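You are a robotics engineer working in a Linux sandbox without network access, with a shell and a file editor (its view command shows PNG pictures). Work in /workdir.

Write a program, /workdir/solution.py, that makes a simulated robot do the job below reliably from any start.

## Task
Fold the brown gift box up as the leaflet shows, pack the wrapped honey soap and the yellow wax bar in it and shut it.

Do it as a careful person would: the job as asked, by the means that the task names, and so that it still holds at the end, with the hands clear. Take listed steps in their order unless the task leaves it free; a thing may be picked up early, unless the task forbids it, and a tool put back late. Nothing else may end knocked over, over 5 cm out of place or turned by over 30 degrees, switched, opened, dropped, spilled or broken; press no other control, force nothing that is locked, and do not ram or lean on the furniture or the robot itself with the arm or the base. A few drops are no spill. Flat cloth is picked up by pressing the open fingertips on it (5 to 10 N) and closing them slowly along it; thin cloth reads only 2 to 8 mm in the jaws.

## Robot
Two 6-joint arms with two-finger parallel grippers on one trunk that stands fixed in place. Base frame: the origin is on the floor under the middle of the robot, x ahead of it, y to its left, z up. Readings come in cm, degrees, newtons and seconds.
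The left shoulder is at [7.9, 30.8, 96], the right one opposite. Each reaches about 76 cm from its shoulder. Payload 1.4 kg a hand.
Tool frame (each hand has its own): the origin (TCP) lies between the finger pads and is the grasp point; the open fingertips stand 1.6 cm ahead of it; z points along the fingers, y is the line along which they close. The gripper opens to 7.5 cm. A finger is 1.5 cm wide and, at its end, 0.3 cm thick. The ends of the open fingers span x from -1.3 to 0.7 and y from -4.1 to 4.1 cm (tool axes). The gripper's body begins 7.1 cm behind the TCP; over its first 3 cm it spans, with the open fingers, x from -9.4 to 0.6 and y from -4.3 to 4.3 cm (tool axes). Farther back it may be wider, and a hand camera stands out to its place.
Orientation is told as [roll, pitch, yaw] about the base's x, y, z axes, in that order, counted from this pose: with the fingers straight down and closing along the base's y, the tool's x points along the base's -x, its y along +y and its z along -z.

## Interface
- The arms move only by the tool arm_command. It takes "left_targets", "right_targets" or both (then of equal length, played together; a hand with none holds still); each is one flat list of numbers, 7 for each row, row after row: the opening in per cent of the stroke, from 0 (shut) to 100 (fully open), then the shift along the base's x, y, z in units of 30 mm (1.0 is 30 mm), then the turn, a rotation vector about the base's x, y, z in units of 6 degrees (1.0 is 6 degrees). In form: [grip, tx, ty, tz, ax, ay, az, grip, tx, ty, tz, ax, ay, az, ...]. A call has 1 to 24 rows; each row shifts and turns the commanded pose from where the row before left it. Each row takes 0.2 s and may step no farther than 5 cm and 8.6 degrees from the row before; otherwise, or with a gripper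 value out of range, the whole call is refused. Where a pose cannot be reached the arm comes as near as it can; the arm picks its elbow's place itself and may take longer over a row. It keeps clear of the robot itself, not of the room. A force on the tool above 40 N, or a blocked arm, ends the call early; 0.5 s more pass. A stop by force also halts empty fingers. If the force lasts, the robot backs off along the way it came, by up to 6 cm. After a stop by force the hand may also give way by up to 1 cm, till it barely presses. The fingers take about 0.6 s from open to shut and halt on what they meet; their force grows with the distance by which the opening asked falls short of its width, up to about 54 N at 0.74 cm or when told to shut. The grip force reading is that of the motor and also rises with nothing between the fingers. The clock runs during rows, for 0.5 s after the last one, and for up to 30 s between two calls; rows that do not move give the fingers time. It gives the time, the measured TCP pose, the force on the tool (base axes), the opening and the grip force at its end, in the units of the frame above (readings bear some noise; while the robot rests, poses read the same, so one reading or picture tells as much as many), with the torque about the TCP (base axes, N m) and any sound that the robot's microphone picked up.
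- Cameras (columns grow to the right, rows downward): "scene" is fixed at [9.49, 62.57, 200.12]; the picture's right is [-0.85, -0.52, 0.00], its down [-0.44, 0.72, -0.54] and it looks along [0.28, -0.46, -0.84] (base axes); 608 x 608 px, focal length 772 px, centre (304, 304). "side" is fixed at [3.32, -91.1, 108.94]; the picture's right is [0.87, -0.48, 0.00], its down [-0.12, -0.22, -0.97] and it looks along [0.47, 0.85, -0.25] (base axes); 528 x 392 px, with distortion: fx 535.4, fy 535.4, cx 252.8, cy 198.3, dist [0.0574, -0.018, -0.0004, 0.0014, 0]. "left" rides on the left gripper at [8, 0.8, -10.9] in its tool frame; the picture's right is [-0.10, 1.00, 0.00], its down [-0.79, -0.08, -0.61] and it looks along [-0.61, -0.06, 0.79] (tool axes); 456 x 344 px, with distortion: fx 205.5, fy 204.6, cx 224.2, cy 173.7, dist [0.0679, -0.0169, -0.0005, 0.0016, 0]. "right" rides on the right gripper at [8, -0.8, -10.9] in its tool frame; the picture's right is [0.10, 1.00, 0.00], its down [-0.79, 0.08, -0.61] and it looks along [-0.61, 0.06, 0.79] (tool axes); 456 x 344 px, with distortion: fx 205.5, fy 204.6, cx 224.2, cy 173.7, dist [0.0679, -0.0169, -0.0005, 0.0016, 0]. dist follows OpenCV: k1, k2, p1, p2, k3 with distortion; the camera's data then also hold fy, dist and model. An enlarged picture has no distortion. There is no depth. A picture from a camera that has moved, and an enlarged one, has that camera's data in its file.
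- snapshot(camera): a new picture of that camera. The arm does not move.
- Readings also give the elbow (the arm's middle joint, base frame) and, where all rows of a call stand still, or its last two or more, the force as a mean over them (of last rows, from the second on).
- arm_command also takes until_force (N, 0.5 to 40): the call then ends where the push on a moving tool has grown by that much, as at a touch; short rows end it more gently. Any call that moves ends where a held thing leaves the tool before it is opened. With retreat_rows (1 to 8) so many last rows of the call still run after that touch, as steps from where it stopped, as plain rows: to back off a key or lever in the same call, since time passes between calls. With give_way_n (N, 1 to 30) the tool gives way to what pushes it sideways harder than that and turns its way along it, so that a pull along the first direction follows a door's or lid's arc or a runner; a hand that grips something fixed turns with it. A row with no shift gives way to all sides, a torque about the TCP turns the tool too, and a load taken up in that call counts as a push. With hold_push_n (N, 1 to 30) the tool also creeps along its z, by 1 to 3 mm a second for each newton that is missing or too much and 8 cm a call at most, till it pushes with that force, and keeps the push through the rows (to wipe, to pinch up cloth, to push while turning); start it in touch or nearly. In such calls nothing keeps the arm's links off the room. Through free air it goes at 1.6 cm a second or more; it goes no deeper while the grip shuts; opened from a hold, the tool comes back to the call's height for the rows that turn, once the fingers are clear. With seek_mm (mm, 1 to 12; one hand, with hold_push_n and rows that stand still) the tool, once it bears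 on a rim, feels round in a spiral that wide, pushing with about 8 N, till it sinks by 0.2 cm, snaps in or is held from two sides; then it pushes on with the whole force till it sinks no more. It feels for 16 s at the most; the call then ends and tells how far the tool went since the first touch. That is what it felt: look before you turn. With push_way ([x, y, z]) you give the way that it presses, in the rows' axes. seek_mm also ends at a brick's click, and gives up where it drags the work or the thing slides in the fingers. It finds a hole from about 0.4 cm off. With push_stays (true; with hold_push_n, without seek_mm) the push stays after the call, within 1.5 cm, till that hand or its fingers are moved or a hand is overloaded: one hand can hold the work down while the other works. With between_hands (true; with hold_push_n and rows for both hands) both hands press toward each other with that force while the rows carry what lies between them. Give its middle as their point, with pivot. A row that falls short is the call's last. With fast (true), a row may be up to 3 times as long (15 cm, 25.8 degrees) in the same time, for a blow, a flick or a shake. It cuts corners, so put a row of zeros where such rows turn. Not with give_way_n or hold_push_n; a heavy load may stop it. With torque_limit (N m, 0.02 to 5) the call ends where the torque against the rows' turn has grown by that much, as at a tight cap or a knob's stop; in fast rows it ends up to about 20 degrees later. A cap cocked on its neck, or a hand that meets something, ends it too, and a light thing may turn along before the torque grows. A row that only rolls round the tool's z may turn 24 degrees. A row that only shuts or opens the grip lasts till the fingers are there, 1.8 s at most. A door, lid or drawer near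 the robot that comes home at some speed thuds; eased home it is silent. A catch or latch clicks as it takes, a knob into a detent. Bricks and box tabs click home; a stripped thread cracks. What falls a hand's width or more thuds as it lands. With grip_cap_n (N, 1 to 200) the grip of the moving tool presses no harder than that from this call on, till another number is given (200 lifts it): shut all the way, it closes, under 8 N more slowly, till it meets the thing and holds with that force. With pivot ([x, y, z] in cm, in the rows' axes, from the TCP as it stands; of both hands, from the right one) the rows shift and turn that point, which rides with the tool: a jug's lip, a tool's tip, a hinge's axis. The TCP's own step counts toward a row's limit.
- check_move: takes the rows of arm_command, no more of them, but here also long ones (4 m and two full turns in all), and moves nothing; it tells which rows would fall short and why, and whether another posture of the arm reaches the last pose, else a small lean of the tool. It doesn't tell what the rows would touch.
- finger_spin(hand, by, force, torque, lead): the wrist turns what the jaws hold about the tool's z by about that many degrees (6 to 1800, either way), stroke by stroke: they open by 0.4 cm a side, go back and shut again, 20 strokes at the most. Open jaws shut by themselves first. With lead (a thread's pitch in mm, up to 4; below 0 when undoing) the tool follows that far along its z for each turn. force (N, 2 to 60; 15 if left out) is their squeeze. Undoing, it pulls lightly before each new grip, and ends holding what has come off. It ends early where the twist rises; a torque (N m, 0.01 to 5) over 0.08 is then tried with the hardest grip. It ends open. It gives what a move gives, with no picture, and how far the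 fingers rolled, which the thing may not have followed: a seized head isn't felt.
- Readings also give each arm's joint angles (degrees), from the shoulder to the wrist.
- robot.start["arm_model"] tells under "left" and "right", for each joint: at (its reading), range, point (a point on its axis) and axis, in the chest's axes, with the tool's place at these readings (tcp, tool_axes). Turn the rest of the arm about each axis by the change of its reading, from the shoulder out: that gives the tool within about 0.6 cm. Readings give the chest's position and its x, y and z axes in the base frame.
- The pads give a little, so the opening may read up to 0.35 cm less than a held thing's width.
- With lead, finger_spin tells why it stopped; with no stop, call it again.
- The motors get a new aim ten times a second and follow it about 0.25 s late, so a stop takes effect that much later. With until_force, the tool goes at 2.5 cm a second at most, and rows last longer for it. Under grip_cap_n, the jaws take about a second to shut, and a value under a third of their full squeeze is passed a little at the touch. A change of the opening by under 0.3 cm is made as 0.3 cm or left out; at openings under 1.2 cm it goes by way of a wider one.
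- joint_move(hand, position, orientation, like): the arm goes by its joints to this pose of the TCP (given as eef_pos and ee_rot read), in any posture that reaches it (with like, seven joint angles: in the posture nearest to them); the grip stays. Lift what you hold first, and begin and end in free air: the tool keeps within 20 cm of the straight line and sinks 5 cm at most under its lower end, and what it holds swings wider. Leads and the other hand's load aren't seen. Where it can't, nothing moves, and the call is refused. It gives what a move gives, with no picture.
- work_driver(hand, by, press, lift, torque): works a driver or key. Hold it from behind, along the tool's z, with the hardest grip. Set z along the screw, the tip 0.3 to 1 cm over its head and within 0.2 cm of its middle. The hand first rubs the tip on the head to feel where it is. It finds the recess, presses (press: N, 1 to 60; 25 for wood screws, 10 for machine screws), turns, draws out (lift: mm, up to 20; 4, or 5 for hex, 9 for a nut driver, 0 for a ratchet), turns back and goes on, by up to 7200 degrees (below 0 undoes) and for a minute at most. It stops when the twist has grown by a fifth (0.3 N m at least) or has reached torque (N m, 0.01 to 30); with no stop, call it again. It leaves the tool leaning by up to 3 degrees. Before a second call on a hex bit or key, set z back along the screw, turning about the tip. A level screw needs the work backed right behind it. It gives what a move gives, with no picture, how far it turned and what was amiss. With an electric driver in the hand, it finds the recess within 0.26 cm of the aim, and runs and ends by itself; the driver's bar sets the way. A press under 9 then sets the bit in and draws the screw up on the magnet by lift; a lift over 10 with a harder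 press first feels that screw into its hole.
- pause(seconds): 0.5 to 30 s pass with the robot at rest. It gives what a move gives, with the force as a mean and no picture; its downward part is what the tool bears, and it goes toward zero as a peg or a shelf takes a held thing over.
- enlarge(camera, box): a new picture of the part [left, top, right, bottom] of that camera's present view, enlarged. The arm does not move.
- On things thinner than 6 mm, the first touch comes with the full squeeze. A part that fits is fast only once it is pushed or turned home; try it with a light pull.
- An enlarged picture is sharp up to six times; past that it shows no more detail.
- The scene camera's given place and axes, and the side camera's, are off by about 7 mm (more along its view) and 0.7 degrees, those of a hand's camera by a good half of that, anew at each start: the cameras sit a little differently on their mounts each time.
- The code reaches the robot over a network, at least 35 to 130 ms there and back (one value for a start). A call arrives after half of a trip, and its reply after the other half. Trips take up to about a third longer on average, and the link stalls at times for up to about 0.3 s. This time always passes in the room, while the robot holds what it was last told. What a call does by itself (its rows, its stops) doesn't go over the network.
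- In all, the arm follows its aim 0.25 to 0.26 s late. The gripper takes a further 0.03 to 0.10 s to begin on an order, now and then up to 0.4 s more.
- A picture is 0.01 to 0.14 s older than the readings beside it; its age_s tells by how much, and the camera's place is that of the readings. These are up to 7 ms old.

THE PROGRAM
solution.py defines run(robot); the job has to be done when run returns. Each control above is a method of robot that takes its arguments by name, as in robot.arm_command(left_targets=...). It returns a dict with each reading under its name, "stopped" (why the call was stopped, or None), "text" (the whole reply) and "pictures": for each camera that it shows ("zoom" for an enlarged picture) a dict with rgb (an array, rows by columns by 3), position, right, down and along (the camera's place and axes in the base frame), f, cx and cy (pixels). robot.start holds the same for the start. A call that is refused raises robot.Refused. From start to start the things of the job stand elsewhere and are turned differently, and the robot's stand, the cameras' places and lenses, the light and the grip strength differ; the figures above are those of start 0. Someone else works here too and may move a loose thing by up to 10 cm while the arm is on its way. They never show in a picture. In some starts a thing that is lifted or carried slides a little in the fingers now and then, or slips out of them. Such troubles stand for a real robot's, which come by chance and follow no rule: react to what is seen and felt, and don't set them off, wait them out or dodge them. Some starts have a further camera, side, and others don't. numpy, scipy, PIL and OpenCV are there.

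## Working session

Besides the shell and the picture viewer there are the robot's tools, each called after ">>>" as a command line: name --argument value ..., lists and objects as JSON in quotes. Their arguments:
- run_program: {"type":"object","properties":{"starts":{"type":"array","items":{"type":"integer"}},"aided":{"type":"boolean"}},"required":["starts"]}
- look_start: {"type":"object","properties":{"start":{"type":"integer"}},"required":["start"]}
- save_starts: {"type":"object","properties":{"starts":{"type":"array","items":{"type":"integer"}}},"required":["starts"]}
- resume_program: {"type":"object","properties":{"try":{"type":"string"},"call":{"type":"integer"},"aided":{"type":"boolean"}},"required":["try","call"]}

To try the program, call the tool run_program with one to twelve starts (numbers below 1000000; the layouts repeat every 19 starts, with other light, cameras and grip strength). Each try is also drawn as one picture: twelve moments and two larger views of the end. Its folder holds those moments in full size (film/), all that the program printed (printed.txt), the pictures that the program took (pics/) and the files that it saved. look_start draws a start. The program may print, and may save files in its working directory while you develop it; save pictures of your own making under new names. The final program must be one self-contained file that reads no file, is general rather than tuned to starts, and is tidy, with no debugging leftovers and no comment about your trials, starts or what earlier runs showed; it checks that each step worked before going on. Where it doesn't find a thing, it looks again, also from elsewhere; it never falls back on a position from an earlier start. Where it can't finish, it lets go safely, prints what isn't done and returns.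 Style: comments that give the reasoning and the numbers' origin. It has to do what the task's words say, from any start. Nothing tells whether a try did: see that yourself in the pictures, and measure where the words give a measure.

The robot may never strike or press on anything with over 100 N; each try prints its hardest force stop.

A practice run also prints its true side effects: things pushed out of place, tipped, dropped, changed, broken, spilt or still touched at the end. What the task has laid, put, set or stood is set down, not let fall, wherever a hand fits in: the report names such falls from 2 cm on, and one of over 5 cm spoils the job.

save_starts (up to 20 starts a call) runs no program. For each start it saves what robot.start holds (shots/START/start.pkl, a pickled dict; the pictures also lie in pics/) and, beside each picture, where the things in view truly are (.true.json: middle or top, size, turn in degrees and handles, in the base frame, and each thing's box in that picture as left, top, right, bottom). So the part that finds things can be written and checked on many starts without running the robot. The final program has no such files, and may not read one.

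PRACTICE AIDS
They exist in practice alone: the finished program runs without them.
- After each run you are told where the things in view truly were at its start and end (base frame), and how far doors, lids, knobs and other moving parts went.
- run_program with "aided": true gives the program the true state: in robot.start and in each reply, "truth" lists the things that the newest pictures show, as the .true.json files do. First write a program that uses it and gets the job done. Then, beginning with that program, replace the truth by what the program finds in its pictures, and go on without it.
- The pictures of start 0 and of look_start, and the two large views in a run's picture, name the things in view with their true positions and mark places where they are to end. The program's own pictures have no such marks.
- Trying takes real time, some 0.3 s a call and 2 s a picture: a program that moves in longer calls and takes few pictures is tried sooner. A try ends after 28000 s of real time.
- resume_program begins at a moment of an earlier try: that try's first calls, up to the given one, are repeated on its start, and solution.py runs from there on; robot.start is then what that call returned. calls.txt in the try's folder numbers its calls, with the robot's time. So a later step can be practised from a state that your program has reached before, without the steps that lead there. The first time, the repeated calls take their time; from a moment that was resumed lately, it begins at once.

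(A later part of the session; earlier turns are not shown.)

```bash
cd /workdir; ls; wc -l fin/*.py exp/ops.py dev.py; cat mk.sh lg.sh; cat fin/10_geom.py fin/20_card.py
```

```text
G.py
L.py
V.py
__pycache__
a1.py
a10.py
a11.py
a12.py
a2.py
a3.py
a4.py
a5.py
a6.py
a7.py
a8.py
a9.py
b1.py
b2.py
b3.py
b4.py
b5.py
b6.py
b7.py
dev.py
exp
fin
gm.py
lg.sh
mk.sh
old
outl.py
pics
rect.py
runs
sheet.py
shots
solution.py
src
start0
study.pkl
top.py
  118 fin/10_geom.py
  120 fin/20_card.py
  289 fin/30_arm.py
  359 fin/40_vision.py
  185 fin/45_table.py
   57 fin/50_survey.py
  261 fin/55_arrange.py
  236 exp/ops.py
   72 dev.py
 1697 total
#!/bin/bash
# dev build: mk.sh [experiment file]
cd /workdir; cat fin/*.py dev.py "$@" > solution.py; echo "run=guarded(run)" >> solution.py; python3 -m py_compile solution.py
#!/bin/bash
# lg.sh [width] [grep -v pattern]: logs of the last batch
n=$(ls -d /workdir/runs/* | tail -1 | sed 's/.*runs\///; s/_.*//'); for d in /workdir/runs/${n}_*; do echo "== $d"; grep -v "${2:-^zzz}" $d/log.txt | cut -c1-${1:-200}; done
import re
from collections import namedtuple
from copy import copy

import cv2
import numpy as np
from scipy.ndimage import distance_transform_edt, map_coordinates
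from scipy.spatial.transform import Rotation

# ======================================================================================
# Geometry. Lengths are in cm, angles in degrees, forces in N; a pose is a 4x4 matrix.
# ======================================================================================

X, Y, Z = np.eye(3)
ZERO = np.zeros(3)
DOWN = np.diag([-1.0, 1.0, -1.0])   # the tool's axes at roll = pitch = yaw = 0
TABLE = 74.0                        # height of the table top


def sin(deg):
    return np.sin(np.radians(deg))


def cos(deg):
    return np.cos(np.radians(deg))


def norm(v):
    return np.linalg.norm(v, axis=-1)


def unit(v):
    return v / (norm(v)[..., None] + 1e-12)


def wrap(deg, period=360):
    return (deg + period / 2) % period - period / 2


def polar(centre, deg, radius):
    return centre[0] + radius * cos(deg), centre[1] + radius * sin(deg)


def rot(axis, deg):
    """Rotation matrix about a unit axis."""
    x, y, z = axis
    skew = np.array([[0, -z, y], [z, 0, -x], [-y, x, 0]])
    return np.eye(3) + sin(deg) * skew + (1 - cos(deg)) * skew @ skew


def from_rotvec(v):
    return rot(unit(v), norm(v))


def axes(z, x):
    """Rotation matrix with the given z axis, and its x axis as near to x as can be."""
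    z = unit(z)
    x = unit(x - z * (x @ z))
    return np.stack([x, np.cross(z, x), z], axis=1)


def pose(rotation=np.eye(3), position=ZERO):
    m = np.eye(4)
    m[:3, :3], m[:3, 3] = rotation, position
    return m


def on_table(x, y, yaw):
    return pose(rot(Z, yaw), (x, y, TABLE))


def yaw_of(m):
    return np.degrees(np.arctan2(m[1, 0], m[0, 0]))


def apply(m, points):
    return np.asarray(points, float) @ m[:3, :3].T + m[:3, 3]


def inverse(m):
    return pose(m[:3, :3].T, -m[:3, :3].T @ m[:3, 3])


def shifted(m, by):
    return pose(m[:3, :3], m[:3, 3] + by)


def about(point, axis, deg):
    """The motion that turns about a line."""
    r = rot(axis, deg)
    return pose(r, point - r @ point)


def difference(a, b):
    """Shift and rotation vector that take pose b to pose a."""
    turn = Rotation.from_matrix(a[:3, :3] @ b[:3, :3].T).as_rotvec(degrees=True)
    return np.r_[a[:3, 3] - b[:3, 3], turn]


def nudged(m, by):
    """Pose m moved by such a shift and rotation vector."""
    return pose(from_rotvec(by[3:]) @ m[:3, :3], m[:3, 3] + by[:3])


def blend(a, b, share):
    return nudged(a, share * difference(b, a))


def squared_up(columns, position):
    """A pose from axes that were rounded for printing."""
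    u, _, vt = np.linalg.svd(np.array(columns, float).T)
    return pose(u @ vt, position)


def camera_pose(data):
    return squared_up([data["right"], data["down"], data["along"]], data["position"])


# ======================================================================================
# The card: a mailer blank of 17 stiff panels. Its frame lies on the table under the
# middle of the floor panel: u to the right, v toward the lid, w up. The outline and the
# creases are those of the flat blank, measured in pictures from straight above.
# ======================================================================================

CARD = 0.28                                  # thickness
SIDE, WALL, HEIGHT = 9.33, 5.4, 6.3          # half length, half width, height of the box
LID, TUCK, TUCK_END = 11.69, 22.16, 27.94    # v of the lid's and tuck's creases, and its end
WING = 8.17                                  # u of the wings' creases
CENTROID = np.array([0, 5.6, 0])             # of the flat blank

Panel = namedtuple("Panel", "parent point axis outline")


def blank_panels():
    """Each panel with its crease; a positive angle folds it toward the box's inside."""
    def panel(parent, point, axis, outline):
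        return Panel(parent, np.array([*point, CARD / 2]), np.array([*axis, 0.0]),
                     np.array(outline, float))

    def both_sides(half):
        return half + [(-u, v) for u, v in half[::-1]]

    panels = {
        # The floor's own "crease" is its back edge, about which the whole box can tip.
        "floor": panel(None, (0, WALL), (-1, 0), both_sides([(SIDE, -WALL), (SIDE, WALL)])),
        "front": panel("floor", (0, -WALL), (-1, 0), both_sides(
            [(0.01, -10.63), (0.55, -10.78), (0.98, -11.2), (1.09, -11.71), (9.05, -11.71),
             (9.05, -WALL)])),
        "back": panel("floor", (0, WALL), (1, 0), both_sides([(9.05, WALL), (9.05, 11.75)])),
        "lid": panel("back", (0, LID), (1, 0), both_sides([(8.3, LID), (8.3, 22.25)])),
        "tuck": panel("lid", (0, TUCK), (1, 0), both_sides(
            [(7.77, TUCK), (7.77, 25.78), (7.62, 26.55), (7.05, 27.35), (6.42, 27.76),
             (5.55, TUCK_END)])),
    }
    ear = [(9, 5.77), (13.65, 5.77), (14.02, 6.17), (14.02, 9.94), (11.48, 11.37), (9, 11.53)]
    right_hand_flaps = (
        ("front ear", "front", 9.0, [(u, -v) for u, v in ear]),
        ("back ear", "back", 9.0, ear),
        ("outer", "floor", SIDE, [(SIDE, -5.42), (9.95, -5.56), (15.72, -5.56), (15.72, 5.56),
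                                  (9.95, 5.56), (SIDE, 5.42)]),
        ("top", "outer", 15.63, [(15.63, -5.12), (16.31, -5.1), (16.31, 5.1), (15.63, 5.12)]),
        ("inner", "top", 16.31, [(16.31, -5.1), (22.48, -4.82), (22.48, -3.93), (22.78, -3.68),
                                 (22.78, -2), (22.48, -1.78), (22.48, 1.78), (22.78, 2),
                                 (22.78, 3.68), (22.48, 3.93), (22.48, 4.82), (16.31, 5.1)]),
        ("wing", "lid", WING, [(WING, 12.05), (9.12, 12.16), (9.98, 12.5), (10.92, 13.12),
                               (11.85, 14), (12.82, 15.2), (13.63, 16.46), (13.63, 19.66),
                               (WING, 21.66)]),
    )
    for side, sign in (("right ", 1), ("left ", -1)):
        for name, parent, u, outline in right_hand_flaps:
            panels[side + name] = panel(parent if parent in panels else side + parent,
                                        (sign * u, 0), (0, -sign), np.array(outline) * (sign, 1))
    return panels


PANELS = blank_panels()
INDEX = {name: i for i, name in enumerate(PANELS)}


def panel_frames(shape):
    """Where each panel is. A shape is x, y and yaw of the card, then each panel's angle."""
    frames = []
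    for panel, angle in zip(PANELS.values(), shape[3:]):
        parent = frames[INDEX[panel.parent]] if panel.parent else on_table(*shape[:3])
        frames.append(parent @ about(panel.point, panel.axis, angle))
    return np.array(frames)


def carried_by():
    """[i, j]: does panel i move when crease j folds?"""
    table = np.eye(len(PANELS), dtype=bool)
    for i, panel in enumerate(PANELS.values()):
        if panel.parent:
            table[i] |= table[INDEX[panel.parent]]
    return table


def rim_points(outlines, step):
    """Points along outlines: the outline's number, the point, the outward direction."""
    rows = []
    for i, corners in enumerate(outlines):
        following = np.roll(corners, -1, axis=0)
        sense = np.sign(np.sum(corners[:, 0] * following[:, 1] - corners[:, 1] * following[:, 0]))
        for a, b in zip(corners, following):
            du, dv = sense * unit(b - a)
            count = int(norm(b - a) / step + 0.2)
            rows += [(i, *(a + (b - a) * (k + 0.5) / count), CARD / 2, dv, -du, 0)
                     for k in range(count)]
    rows = np.array(rows)
    return rows[:, 0].astype(int), rows[:, 1:4], rows[:, 4:]


def panel_charts():
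    """For each panel, which cells of 0.5 mm it covers; the flat blank fits in +-30 cm."""
    charts = np.zeros((len(PANELS), 1201, 1201), np.uint8)
    for chart, panel in zip(charts, PANELS.values()):
        cv2.fillPoly(chart, [np.round(panel.outline * 20 + 600).astype(np.int32)], 1)
    return charts > 0


CARRIED_BY = carried_by()
RIM_STEP = 0.6
RIM_PANEL, RIM_POINT, RIM_OUT = rim_points([p.outline for p in PANELS.values()], RIM_STEP)
CHARTS = panel_charts()


def first_hit(frames, eye, rays):
    """How many ray lengths from the eye each ray first meets the card (inf: never)."""
    rotations = frames[:, :3, :3]
    origin = np.einsum("pi,pij->pj", eye - frames[:, :3, 3], rotations)
    local = rays @ rotations
    far = (CARD / 2 - origin[:, 2:]) / (local[..., 2] + 1e-9)
    cell = np.clip((origin[:, None, :2] + far[..., None] * local[..., :2]) * 20 + 600.5, 0, 1200)
    cell = cell.astype(int)
    inside = CHARTS[np.arange(len(frames))[:, None], cell[..., 1], cell[..., 0]]
    return np.where(inside & (far > 0), far, np.inf).min(axis=0)
```

```bash
cd /workdir; cat fin/30_arm.py
```

```text
# ======================================================================================
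# The arms. Their readings are off by up to 1.5 cm and 6 degrees and their joints are soft,
# so every move is planned in true poses and turned into commands through a model.
# ======================================================================================

TIP = np.array([0.05, 0, 1.6])      # the shut fingers' end, in the tool frame
OPEN = 7.5                          # the jaws' widest gap

# Degrees per N m: the give of the motors' position loops (80 and 10 N m/rad), which the
# readings show, and that of the gears behind them, which they don't.
MOTOR_GIVE = np.degrees(1 / np.array([80, 80, 80, 10, 10, 10]))
GEAR_GIVE = np.array([0.095, 0.095, 0.095, 0.33, 0.33, 0.33])
FRICTION_LAG = np.array([0.06, 0.25, 0.12, 0.12, 0.2, 0.08])     # degrees that a joint trails

# An arm's 22 unknown errors and their spread: the joints' zeros, the mount of the arm and
# that of its camera (a shift and a turn each), and the sag of joints 2 to 5 per N m of
# their load. PLAY is what is left over at each joint from one pose to the next.
ARM_ERRORS = np.r_[np.zeros(18), 0.03, 0.04, 0.3, 0.35]
ARM_SPREAD = np.r_[1.5, 1.5, 1.5, 2, 2.5, 2.5, 0.6, 0.6, 0.6, 1.2, 1.2, 0.5,
                   0.6, 0.4, 0.4, 0.6, 0.6, 0.6, 0.05, 0.05, 0.1, 0.15]
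PLAY = np.array([0.15, 0.12, 0.15, 0.25, 0.25, 0.25])

# One waypoint: the tool's true pose, the jaws' gap, the force to push with and the point of
# the tool that pushes. What is left out stays as it was.
To = namedtuple("To", "pose gap force point", defaults=(None,) * 4)
Aim = namedtuple("Aim", "pose gap force point joints way command")


class Trouble(Exception):
    """A step did not go as planned."""


def tool_at(place, rotation, point=TIP):
    """The pose that puts a point of the tool at a place."""
    return pose(rotation, place - rotation @ point)


def block(xs, ys, zs):
    return np.array([(x, y, z) for x in xs for y in ys for z in zs], float)


def hand_parts(gap):
    """The hand as convex parts, with a margin: two fins, the body, the camera's stick."""
    fins = [np.r_[block((-0.8, 1), (s * (gap / 2 - 0.25), s * (gap / 2 + 0.5)), (1.9,)),
                  block((-7.3, 1), (s * (gap / 2 - 0.25), s * (gap / 2 + 2.4)), (-5.4,))]
            for s in (-1, 1)]
    return fins + [block((-9.9, 1), (-4.8, 4.8), (-5.4, -11)),
                   block((0, 10.5), (-2.5, 2.5), (-9.5, -14))]


class Arm:
    def __init__(self, start, name):
        self.name, self.side = name, 1 if name == "left" else -1
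        model, chest = start["arm_model"][name], np.array(start["chest position"])
        self.used = [0, 1, 3, 4, 5, 6]      # the third of the seven readings is no joint
        self.zero, self.limits, points, directions = (
            np.array(model[key], float)[self.used] for key in ("at", "range", "point", "axis"))
        self.points, self.directions = points + chest, unit(directions)
        self.tool = squared_up(model["tool_axes"], np.array(model["tcp"]) + chest)
        self.camera = inverse(self.read_pose(start)) @ camera_pose(start["pictures"][name])
        self.errors = ARM_ERRORS.copy()
        self.aim = Aim(None, OPEN, ZERO, TIP, None, None, None)
        self.halt(start)

    def read_pose(self, reading):
        turn = Rotation.from_euler("xyz", reading[self.name + "_ee_rot"], degrees=True)
        return pose(turn.as_matrix() @ DOWN, reading[self.name + "_eef_pos"])

    def read_joints(self, reading):
        return np.array(reading[self.name + "_joint angles"])[self.used]

    def halt(self, reading):
        """After a stop the robot counts on from where it stands."""
        self.aim = self.aim._replace(force=ZERO, point=TIP)
        self.aim = self.aim._replace(pose=self.true_pose(reading), joints=self.read_joints(reading),
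                                     way=np.zeros(6), command=self.read_pose(reading))
        self.bias = np.zeros(6)

    def chain(self, joints):
        """The tool's pose as the robot reckons it, and each joint's place and axis."""
        m, points, directions = np.eye(4), [], []
        for point, direction, turn in zip(self.points, self.directions, joints - self.zero):
            points.append(apply(m, point))
            directions.append(m[:3, :3] @ direction)
            m = m @ about(point, direction, turn)
        return m @ self.tool, np.array(points), np.array(directions)

    def jacobian(self, joints, point=ZERO):
        tool, points, directions = self.chain(joints)
        return np.r_[np.radians(np.cross(directions, apply(tool, point) - points)).T, directions.T]

    def torques(self, joints, force, point):
        return np.degrees(force @ self.jacobian(joints, point)[:3]) / 100

    def model(self, joints, errors):
        """The tool's true pose at these joint readings, with nothing pushing on it."""
        tool, points, directions = self.chain(joints)
        # Rough masses (kg) of the links; the fitted sag takes up their error.
        centres = np.r_[(points[1:3] + points[2:4]) / 2, points[4:], [apply(tool, (-4.4, 0, -9))]]
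        masses = np.triu(np.ones((4, 5))) * (1.4, 1, 0.45, 0.4, 0.7)
        levers = masses @ centres - masses.sum(axis=1)[:, None] * points[1:5]
        load = 0.098 * (levers[:, 0] * directions[1:5, 1] - levers[:, 1] * directions[1:5, 0])
        tool = self.chain(joints + errors[:6] + np.r_[0, errors[18:] * load, 0])[0]
        middle = pose(position=(35, 0, 80))
        return nudged(middle, errors[6:12]) @ inverse(middle) @ tool

    def locator(self, reading):
        """The tool's true pose at this reading, as a function of the arm's errors."""
        joints = self.read_joints(reading)
        rounding = inverse(self.chain(joints)[0]) @ self.read_pose(reading)
        joints = joints - GEAR_GIVE * self.torques(joints, self.aim.force, self.aim.point)
        return lambda errors: self.model(joints, errors) @ rounding

    def true_pose(self, reading):
        return self.locator(reading)(self.errors)

    def solve(self, goal, joints, point=TIP):
        """Joints that bring the tool to a true pose, and by how much they miss (cm, degrees).
        At a joint's limit the turn gives way, not the point."""
        low, high = self.limits[:, 0] + 2, self.limits[:, 1] - 2
        weight = np.array([1, 1, 1, 0.02, 0.02, 0.02])
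        for _ in range(25):
            now = self.model(joints, self.errors)
            miss = np.r_[apply(goal, point) - apply(now, point), difference(goal, now)[3:]]
            if np.abs(miss).max() < 0.03:
                break
            slope = self.jacobian(joints, point) * weight[:, None]
            for _ in range(3):
                step = np.linalg.solve(slope.T @ slope + 1e-6 * np.eye(6), slope.T @ (miss * weight))
                blocked = ((joints <= low) & (step < 0)) | ((joints >= high) & (step > 0))
                if not blocked.any():
                    break
                slope[:, blocked] = 0
            if np.abs(step).max() < 0.01:
                break
            joints = np.clip(joints + step * min(1, 15 / np.abs(step).max()), low, high)
        return joints, norm(miss[:3]), norm(miss[3:])

    def reaches(self, poses):
        """The joints at each pose of a path, or None if one of them is out of reach."""
        joints, path = np.array([-20 * self.side, 30, 80, 40, 80, -20 * self.side]), []
        for goal in poses:
            joints, miss, turn = self.solve(goal, joints)
            if miss > 0.1 or turn > 1:
                return None
            path.append(joints)
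        return path

    def plan(self, waypoints, step, turn):
        """Rows through the waypoints. A force is made by aiming as far beyond the pose as
        the joints give under it."""
        rows, last = [], self.aim
        for to in waypoints:
            to = to if isinstance(to, To) else To(to)
            goal, gap, force, point = (old if new is None else new for new, old in zip(to, last))
            span = difference(goal, last.pose)
            count = int(max(norm(span[:3]) / step, norm(span[3:]) / turn,
                            norm(force - last.force) / 3) + 0.999) or 1
            first = last
            for share in np.arange(1, count + 1) / count:
                now, push = nudged(first.pose, share * span), first.force + share * (force - first.force)
                joints, miss, lean = self.solve(now, last.joints, point)
                if miss > 0.4 or lean > 40:
                    raise Trouble(f"the {self.name} hand cannot reach {np.round(now[:3, 3])}")
                way = np.clip(last.way + (joints - last.joints) / 0.3, -1, 1)
                aimed = (joints + self.bias + way * FRICTION_LAG
                         + (MOTOR_GIVE + GEAR_GIVE) * self.torques(joints, push, point))
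                last = Aim(self.model(joints, self.errors) if lean > 0.1 else now,
                           first.gap + share * (gap - first.gap), push, point, joints, way,
                           self.chain(np.clip(aimed, *self.limits.T))[0])
                rows.append(last)
        return rows


class Hands:
    """Moves both arms and keeps the newest readings."""

    def __init__(self, robot):
        self.robot, self.reading = robot, robot.start
        self.left, self.right = self.arms = Arm(robot.start, "left"), Arm(robot.start, "right")

    def other(self, arm):
        return self.right if arm is self.left else self.left

    def call(self, control, **arguments):
        reply = getattr(self.robot, control)(**arguments)
        dev_call(self, control, reply)  #DEV
        if "left_eef_pos" in reply:
            self.reading = reply
        return reply

    def where(self, arm):
        return arm.true_pose(self.reading)

    def gap(self, arm):
        return self.reading[arm.name + "_gripper_width"]

    def wait(self, seconds):
        self.call("pause", seconds=seconds)

    @staticmethod
    def row(gap, change):
        return [float(np.clip(100 * gap / OPEN, 0, 100)), *map(float, change / (3, 3, 3, 6, 6, 6))]

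    def move(self, arm, *waypoints, beside=(), step=3.0, turn=7.5, **options):
        """Move an arm through waypoints, at most step cm and turn degrees a row; the other
        arm goes through the waypoints beside at the same time."""
        plans = {arm: arm.plan(waypoints, step, turn)}
        if beside:
            plans[self.other(arm)] = self.other(arm).plan(beside, step, turn)
        count = max(map(len, plans.values()))
        plans = {a: rows + rows[-1:] * (count - len(rows)) for a, rows in plans.items()}
        at, resumed = 0, 0
        while at < count:
            targets, sent = {a.name + "_targets": [] for a in plans}, []
            while at < count and len(sent) < 24:
                changes = {a: difference(rows[at].command, a.aim.command) for a, rows in plans.items()}
                parts = 1 + int(max(max(norm(c[:3]) / 4.8, norm(c[3:]) / 8.4) for c in changes.values()))
                for a, change in changes.items():
                    a.aim = plans[a][at]._replace(command=nudged(a.aim.command, change / parts))
                    targets[a.name + "_targets"] += self.row(a.aim.gap, change / parts)
                sent.append(at)
                at += parts == 1
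            reply = self.call("arm_command", **targets, **options)
            if not reply["stopped"]:
                continue
            # Card that touches both fingers counts as held, and ends the call when it slides
            # off them. That is no trouble here: go on from that row.
            stopped_in = re.search(r"in row (\d+)", reply["text"])
            if "left the tool" not in reply["text"] or not stopped_in or resumed > 4:
                for a in self.arms:
                    a.halt(reply)
                raise Trouble(f"the move was stopped: {reply['stopped']}")
            resumed += 1
            at = sent[min(int(stopped_in.group(1)), len(sent)) - 1]
            for a in self.arms:
                plans.setdefault(a, [a.aim] * count)
                a.aim = a.aim._replace(command=a.read_pose(reply))

    def grip(self, arm, gap, force=200):
        """Open or shut the jaws, wait till they rest, and tell their gap."""
        for _ in range(3):
            before = self.gap(arm)
            self.move(arm, To(gap=gap), grip_cap_n=force)
            if abs(self.gap(arm) - before) < 0.1 or abs(self.gap(arm) - gap) < 0.15:
                break
        return self.gap(arm)

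    def lag(self, arm):
        """From where the pushing point is to where it should be."""
        return apply(arm.aim.pose, arm.aim.point) - apply(self.where(arm), arm.aim.point)

    def steer(self, arm, gain):
        """Make the next rows allow for a share of what the arm now lags behind."""
        miss = difference(arm.aim.pose, self.where(arm))
        arm.bias = arm.bias + gain * np.linalg.solve(arm.jacobian(arm.aim.joints), miss)

    def settle(self, arm, rounds=1):
        """In free air, take out the few millimetres by which friction stops the arm short."""
        for _ in range(rounds):
            if norm(self.lag(arm)) > 0.08:
                self.steer(arm, 1)
                self.move(arm, To())

    def push_along(self, arm, waypoints, each=2, step=0.6, gain=0.7):
        """Move against the card's resistance, correcting the lag on the way."""
        for i in range(0, len(waypoints), each):
            self.move(arm, *waypoints[i:i + each], step=step)
            dev_lag(self, arm)  #DEV
            self.steer(arm, gain)

    def travel(self, arm, *waypoints, step=3.0):
        """Move through free air: corrections that were made elsewhere no longer hold."""
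        arm.bias = np.zeros(6)
        self.move(arm, *waypoints, step=step)

    def can_follow(self, arm, poses):
        """Are these poses in reach one after the other, and clear of the robot itself?"""
        path = arm.reaches(poses)
        if path is None:
            return False
        rows, last = [], arm.aim.command
        for joints in path:
            command = arm.chain(joints)[0]
            rows += self.row(arm.aim.gap, difference(command, last))
            last = command
        return "short" not in self.call("check_move", **{arm.name + "_targets": rows})["text"]
```

```bash
cd /workdir; cat fin/40_vision.py
```

```text
# ======================================================================================
# Seeing. The card is found by laying its model's outline onto the edges in pictures.
# ======================================================================================

# Colour is taken as (log R/G, log R/B), which hardly changes with the light's strength.
# Against the green cloth the card reads (0.34, 0.44), the pale wall and the leaflet about
# (0.2, 0.2), the soap's wrapper (0.3, 0.6) and the wax (0.5, 1.3).
CARD_TINT = np.array([0.34, 0.44])

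Outline = namedtuple("Outline", "panel point out free")


class Picture:
    """An undistorted picture, where it was taken from, and what its pixels look like."""

    def __init__(self, camera, data, locate, errors):
        self.camera, self.f, self.centre = camera, data["f"], np.array([data["cx"], data["cy"]])
        self.locate, self.eye, self.slope = locate, locate(errors), None
        self.rgb, self.truth = data["rgb"], data.get("truth")  #DEV
        # A little blur and a floor of 6 grey levels keep the grain out of dark parts.
        logs = np.log(cv2.GaussianBlur(data["rgb"].astype(np.float32), (0, 0), 0.7) + 6)
        self.tint = logs[..., :1] - logs[..., 1:]
        self.light = logs[..., 1]
        self.clear = np.ones(self.light.shape, np.uint8)    # 0 where the robot is in the way

    def cloth_tint(self):
        """The cloth's colour. Cloth and card fill most of the table before the robot, so look
        for two common colours that differ as these two do."""
        spots = block(np.arange(24, 60), np.arange(-40, 40), (TABLE,))
        spots = spots[(self.sample(self.clear, spots) > 0.99) & (self.sample(self.light, spots) > 4)]
        tints = np.stack([self.sample(self.tint[..., i], spots) for i in (0, 1)], axis=1)

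        def near(red):
            return tints[np.abs(tints[:, 0] - red) < 0.06]

        red = max(np.arange(-0.6, 0.2, 0.02),
                  key=lambda r: len(near(r)) ** 0.5 + 0.8 * len(near(r + CARD_TINT[0])) ** 0.5)
        return np.median(np.r_[near(red), near(red + CARD_TINT[0]) - CARD_TINT], axis=0)

    def balance(self, cloth):
        """Take out the camera's colour cast; card is then > 0, anything else < 0."""
        self.tint = self.tint - cloth.astype(np.float32)
        self.card = np.clip(((self.tint - (0.17, 0.3)) / 0.1).min(axis=2), -1, 1)

    def pixels(self, points):
        local = (points - self.eye[:3, 3]) @ self.eye[:3, :3]
        return self.centre - 0.5 + self.f * local[..., :2] / np.maximum(local[..., 2:], 0.01)

    def sample(self, image, points):
        """The image's values where it shows these points; 0 outside the picture."""
        pixels = self.pixels(points)
        return map_coordinates(image, [pixels[..., 1], pixels[..., 0]], order=1, output=float)

    def hide(self, points):
        """Mark a convex part of the robot as in the way."""
        points = points[(points - self.eye[:3, 3]) @ self.eye[:3, 2] > 1]
        if len(points) > 2:
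            cv2.fillConvexPoly(self.clear, cv2.convexHull(self.pixels(points).astype(np.int32)), 0)

    def outline(self, frames, whole=False):
        """The card's visible contour: free (nothing of it behind) or in front of itself."""
        eye, rotations = self.eye[:3, 3], frames[RIM_PANEL, :3, :3]
        point = np.einsum("nij,nj->ni", rotations, RIM_POINT) + frames[RIM_PANEL, :3, 3]
        outward, face = np.einsum("nij,nj->ni", rotations, RIM_OUT), rotations[:, :, 2]
        along, ray = np.cross(face, outward), point - eye
        out = unit(np.cross(ray, along))
        out *= np.sign((out * outward).sum(axis=1))[:, None]
        # Of the cut edge's two sides, the one that lies farther out makes the contour.
        point = point + face * CARD / 2 * np.sign((out * face).sum(axis=1))[:, None]
        keep = (whole | (self.sample(self.clear, point) > 0.99)) & (norm(np.cross(unit(ray), along)) > 0.3)
        ray, past = ray[keep], (point + 0.25 * out)[keep] - eye
        hidden_by = (1 - first_hit(frames, eye, ray)) * norm(ray)
        behind = first_hit(frames, eye, past)
        # Card beyond a crease lies in much the same plane; that makes no contour.
        drop = ((np.minimum(behind, 9)[:, None] * past - ray) * face[keep]).sum(axis=1)
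        free = np.isinf(behind)
        seen = (hidden_by < 0.4) & (free | (((behind - 1) * norm(ray) > 1.2) & (np.abs(drop) > 0.5)))
        keep[keep] = seen
        return Outline(RIM_PANEL[keep], point[keep], out[keep], free[seen])

    def crossings(self, outline, reach):
        """How far out of each contour point the nearest fitting edge lies (inf: none)."""
        step = max(0.05, reach / 25)
        wide = max(1, round(0.2 / step))
        count = int(reach / step) + wide + 1
        offsets = np.arange(-count, count + 1) * step
        points = outline.point[:, None] + offsets[:, None] * outline.out[:, None]
        card, light, clear = (self.sample(image, points)
                              for image in (self.card, self.light, self.clear))

        def beside(values, by):
            return values[:, wide + by:values.shape[1] - wide - 1 + by]

        # A free edge is where card colour ends.
        inner, outer = beside(card, 0), beside(card, 1)
        ends = ((inner > 0) & (outer <= 0) & (beside(card, -wide) > 0)
                & (beside(card, wide + 1) < -0.3))
        # Card before card shows only as a step in brightness, of 15 % at least.
        jump = np.abs(beside(light, wide) - beside(light, 1 - wide))
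        steps = ((jump > 0.15) & (jump >= np.roll(jump, 1, axis=1))
                 & (jump > np.roll(jump, -1, axis=1)) & (beside(card, wide + 1) > 0))
        free = outline.free[:, None]
        where = offsets[wide:-wide - 1] + step * np.where(
            free, inner / np.maximum(inner - outer, 1e-6), 0.5)
        found = np.where(free, ends, steps) & (beside(clear, -wide) * beside(clear, wide + 1) > 0.99)
        where = np.where(found, where, np.inf)
        return where[np.arange(len(where)), np.abs(where).argmin(axis=1)]

    def agreement(self, shape):
        """For each contour point: its panel, whether it is free, whether an edge is there."""
        outline = self.outline(panel_frames(shape))
        return outline.panel, outline.free, np.abs(self.crossings(outline, 0.35)) < 0.35

    def equations(self, shape, reach, ignored):
        """Misses between model and picture (cm), their weights, and how they change with the
        shape and with a nudge of the camera."""
        frames = panel_frames(shape)
        outline = self.outline(frames)
        miss = self.crossings(outline, reach)
        found = np.isfinite(miss) & ~ignored[outline.panel]
        point, out = outline.point[found], outline.out[found]

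        def turning(centre):
            return np.radians(np.cross(point - centre, out))

        by_fold = np.stack([turning(apply(frame, panel.point)) @ (frame[:3, :3] @ panel.axis)
                            for frame, panel in zip(frames, PANELS.values())], axis=1)
        by_shape = np.c_[out[:, :2], turning(np.r_[shape[:2], 0])[:, 2],
                         by_fold * CARRIED_BY[outline.panel[found]]]
        by_camera = -np.c_[out, turning(self.eye[:3, 3])]
        return miss[found], np.where(outline.free[found], 1, 0.3), by_shape, by_camera


def slopes(function, at):
    """How a vector changes with each of its function's arguments."""
    return np.stack([(function(at + step) - function(at)) / 0.01 for step in 0.01 * np.eye(len(at))],
                    axis=1)


def slide_outline(pictures, shape, reach, turn, step):
    """The shape, shifted and turned on a grid to where its outline best parts card from cloth."""
    shifts = block(*[np.arange(-reach, reach + 0.1, step)] * 2, (0,))
    turns = np.arange(-turn, turn + 0.1, 3 * step)
    scores, middle = np.zeros((len(turns), len(shifts))), np.r_[shape[:2], 0]
    for picture in pictures:
        outline = picture.outline(panel_frames(shape), whole=True)
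        point, out = (a[outline.free][::3] for a in (outline.point, outline.out))
        for score, deg in zip(scores, turns):
            inner, outer = (picture.sample(picture.card * picture.clear, shifts[:, None]
                                           + apply(about(middle, Z, deg), point + by * out))
                            for by in (-0.7 * step, 0.7 * step))
            score += (inner - outer).sum(axis=1)
    i, j = np.unravel_index(scores.argmax(), scores.shape)
    return np.r_[shape[:2] + shifts[j, :2], shape[2] + turns[i], shape[3:]]


class Eyes:
    """A Kalman filter over the card's shape and the errors of both arms and the scene camera.
    While the card lies flat it is the target on which all of these are measured."""

    SHAPE = slice(0, 20)
    ERRORS = {"scene": slice(20, 26), "left": slice(26, 48), "right": slice(48, 70)}
    NO_PANEL = np.zeros(len(PANELS), bool)

    def __init__(self, hands):
        self.hands, self.cloth, self.sway = hands, {}, 0
        self.cameras = hands.robot.start["pictures"]
        # The blank lies flat somewhere within the arms' reach.
        self.mean = np.r_[42, np.zeros(25), ARM_ERRORS, ARM_ERRORS]
        self.covariance = np.diag(np.r_[30, 30, 180, [0.05] * 17, [0.8] * 6, ARM_SPREAD, ARM_SPREAD] ** 2)

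    @property
    def shape(self):
        return self.mean[self.SHAPE]

    @property
    def box(self):
        return on_table(*self.mean[:3])

    def angle(self, name):
        return self.mean[3 + INDEX[name]]

    def expect(self, box):
        self.mean[:3] = box[0, 3], box[1, 3], yaw_of(box)

    def robot_parts(self, camera):
        """Convex parts that cover the robot as far as it can stand in this camera's view."""
        cube = block(*[(-4, 4)] * 3)
        parts = [block((-15, 14), (-50, 50), (84, 91))] if camera == "scene" else []
        for arm in self.hands.arms:
            tool, hand = self.hands.where(arm), hand_parts(self.hands.gap(arm))
            if arm.name == camera:
                parts += [apply(tool, part) for part in hand[:3]]
                continue
            bones = np.r_[arm.chain(arm.read_joints(self.hands.reading))[1][1:5], [apply(tool, (-4.4, 0, -11))]]
            parts += [apply(tool, part) for part in hand]
            parts += [np.r_[a + cube, b + cube] for a, b in zip(bones, bones[1:])]
        return parts

    def shoot(self, camera, middle=None, half=30):
        """Take a picture; the scene camera is zoomed to half cm around a middle. Enlarged
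        pictures come without distortion, so the hands' cameras are 'enlarged' in full."""
        known = self.cameras[camera]
        size = np.array(known["rgb"].shape[1::-1])
        if camera == "scene":
            middle = apply(self.box, (0, 4, 4)) if middle is None else middle
            local = apply(inverse(camera_pose(known)), middle)
            centre = np.array([known["cx"], known["cy"]]) + known["f"] * local[:2] / local[2]
            radius = min(half * known["f"] / local[2], size.min() / 2)
            corner = np.clip(centre - radius, 0, size - 2 * radius)
            frame = np.r_[corner, corner + 2 * radius]

            def locate(errors):
                return nudged(camera_pose(known), errors)
        else:
            arm, frame = getattr(self.hands, camera), np.r_[0, 0, size]
            tool = arm.locator(self.hands.reading)

            def locate(errors):
                return tool(errors) @ nudged(arm.camera, errors[12:18])

        reply = self.hands.call("enlarge", camera=camera, box=[int(n) for n in frame])
        reply["pictures"]["zoom"]["truth"] = reply.get("truth")  #DEV
        picture = Picture(camera, reply["pictures"]["zoom"], locate, self.mean[self.ERRORS[camera]])
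        for part in self.robot_parts(camera):
            picture.hide(part)
        if camera not in self.cloth:
            self.cloth[camera] = picture.cloth_tint()
        picture.balance(self.cloth[camera])
        return picture

    def accept(self, mean, covariance):
        self.mean, self.covariance = mean, covariance
        for arm in self.hands.arms:
            arm.errors = mean[self.ERRORS[arm.name]]
            arm.aim = arm.aim._replace(pose=arm.model(arm.aim.joints, arm.errors))

    def fit(self, pictures, shape, reaches, covariance, ignored=NO_PANEL):
        """The filter's update, begun from a shape; each round looks for edges less far (cm).
        Each picture also gets six unknowns of its own for the joints' play."""
        count = len(self.mean)
        prior = np.r_[self.mean, np.zeros(6 * len(pictures))]
        play = np.concatenate([PLAY / (20 if p.camera == "scene" else 1) for p in pictures])
        known = np.diag(np.r_[np.zeros(count), play ** -2])
        known[:count, :count] = np.linalg.inv(covariance)
        state = np.r_[shape, prior[len(shape):]]
        links = []
        for i, picture in enumerate(pictures):
            columns = self.ERRORS[picture.camera]
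            link = np.zeros((columns.stop - columns.start, len(state)))
            link[:, columns], link[:6, count + 6 * i:count + 6 * i + 6] = np.eye(len(link)), np.eye(6)
            links.append(link)
            if picture.slope is None:
                picture.slope = slopes(lambda e: difference(picture.locate(e), picture.eye), link @ state)
        for reach in reaches:
            rows = []
            for picture, link in zip(pictures, links):
                picture.eye = picture.locate(link @ state)
                miss, weight, by_shape, by_camera = picture.equations(state[self.SHAPE], reach, ignored)
                slope = by_camera @ picture.slope @ link
                slope[:, self.SHAPE] = by_shape
                rows.append((miss, weight, slope))
            miss, weight, slope = map(np.concatenate, zip(*rows))
            step = np.zeros(len(state))
            for _ in range(4):      # weigh down the edges that belong to something else
                trust = weight / (1 + ((slope @ step - miss) / (0.35 * reach)) ** 2) ** 2
                trust /= (0.1 + 0.3 * reach) ** 2
                information = known + slope.T @ (slope * trust[:, None])
                step = np.linalg.solve(information, slope.T @ (trust * miss) + known @ (prior - state))
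            state = state + step
        for picture, link in zip(pictures, links):
            picture.eye = picture.locate(link @ state)
        return state[:count], np.linalg.inv(information)[:count, :count]

    @staticmethod
    def scan(pictures, shape, name, angles):
        """The angle of one crease at which most of the contour lies on edges."""
        def score(angle):
            trial, total = shape.copy(), 0
            trial[3 + INDEX[name]] = angle
            for picture in pictures:
                _, free, found = picture.agreement(trial)
                total += np.sum(np.where(free, 1, 0.5) * (found - 0.45))
            return total
        return max(angles, key=score)

    def absorb(self, pictures, moved=0.5, folds=None):
        """Update the card's shape from pictures, after it may have moved by about so many cm
        and the creases in folds may have gone to any angle within their (low, high).
        Tells whether the model fits them; if not, nothing is changed."""
        folds = folds or {}
        loose = [INDEX[name] for name in folds]
        ignored = CARRIED_BY[:, loose].any(axis=1)
        for search in (None, (12, 36, 1.5), (27, 180, 3))[2 * (moved > 20):]:
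            shape, slack = self.shape.copy(), np.zeros(len(self.mean))
            slack[:3] = np.array([1, 1, 3]) * (search[0] if search else moved)
            slack[self.SHAPE][3:] = self.sway
            slack[self.SHAPE][3:][loose] = 40
            covariance = self.covariance + np.diag(slack ** 2)
            for name, (low, high) in folds.items():
                shape[3 + INDEX[name]] = np.clip(self.angle(name), low, high)
            if search:
                shape = slide_outline(pictures, shape, *search)
            shape = self.fit(pictures, shape, (3.5, 3, 2.5, 2, 1.5, 1, 0.7)[0 if search or moved > 1 else 3:],
                             covariance, ignored)[0][self.SHAPE]
            for name, (low, high) in folds.items():
                # Steps that move the farthest edge by about half a centimetre.
                step = {"back": 1.5, "floor": 1.5, "lid": 2}.get(name, 4)
                shape[3 + INDEX[name]] = self.scan(pictures, shape, name, np.arange(low, high + 1, step))
            mean, covariance = self.fit(pictures, shape, (1, 0.7, 0.5, 0.35, 0.3), covariance)
            _, free, found = map(np.concatenate, zip(*(p.agreement(mean[self.SHAPE]) for p in pictures)))
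            dev_fit(self, pictures, mean, covariance, found[free], folds)  #DEV
            if free.sum() < 50:     # too little of the card is in view to tell
                break
            if found[free].mean() > 0.6:
                self.accept(mean, covariance)
                return True
        return False

    def look(self, moved=0.5, folds=None, cameras=("left", "right", "scene")):
        """Measure the card anew from where the hands are."""
        pictures = [self.shoot(camera) for camera in cameras]
        if not self.absorb(pictures, moved, folds):
            raise Trouble("the box is not to be seen as expected")
        return pictures

    def measure_fingertips(self, arm, pictures):
        """Tie a hand's camera to its open fingertips. They are what stays dark in all of its
        pictures; their ends lie at x = 0.6, y = +-3.9, z = 1.55 in the tool frame."""
        view = pictures[0]
        light = np.percentile([p.light for p in pictures], 70, axis=0)
        columns = self.ERRORS[arm.name]

        def expected(errors):
            local = apply(inverse(nudged(arm.camera, errors[12:18])), block((0.6,), (-3.9, 3.9), (1.55,)))
            return (view.centre - 0.5 + view.f * local[:, :2] / local[:, 2:]).ravel()

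        seen = []
        for x, y in expected(self.mean[columns]).reshape(2, 2).astype(int):
            window = light[y - 14:y + 22, x - 14:x + 15]
            dark = window < np.log(np.exp([np.percentile(window, 5), np.median(window[:5])]).mean())
            top = np.argmax(dark.sum(axis=1) >= 2)
            seen += [x - 14 + np.nonzero(dark[top:top + 4])[1].mean(), y - 14 + top - 0.5]
        slope = np.zeros((4, len(self.mean)))
        slope[:, columns] = slopes(expected, self.mean[columns])
        miss = seen - expected(self.mean[columns])
        spread = np.linalg.inv(slope @ self.covariance @ slope.T + 0.7 ** 2 * np.eye(4))   # 0.7 px of error
        log("tips", arm.name, miss, miss @ spread @ miss)  #DEV
        if miss @ spread @ miss < 25:
            gain = self.covariance @ slope.T @ spread
            self.accept(self.mean + gain @ miss, self.covariance - gain @ slope @ self.covariance)

    def begin_folding(self):
        """A folded box is a worse target than the flat blank: keep the errors as they are now,
        and let creases sway by a few degrees from one look to the next."""
        self.covariance = np.diag(np.r_[np.ones(20), np.full(50, 1e-6)])
        self.sway = np.r_[0.3, np.full(len(PANELS) - 1, 4.0)]
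```

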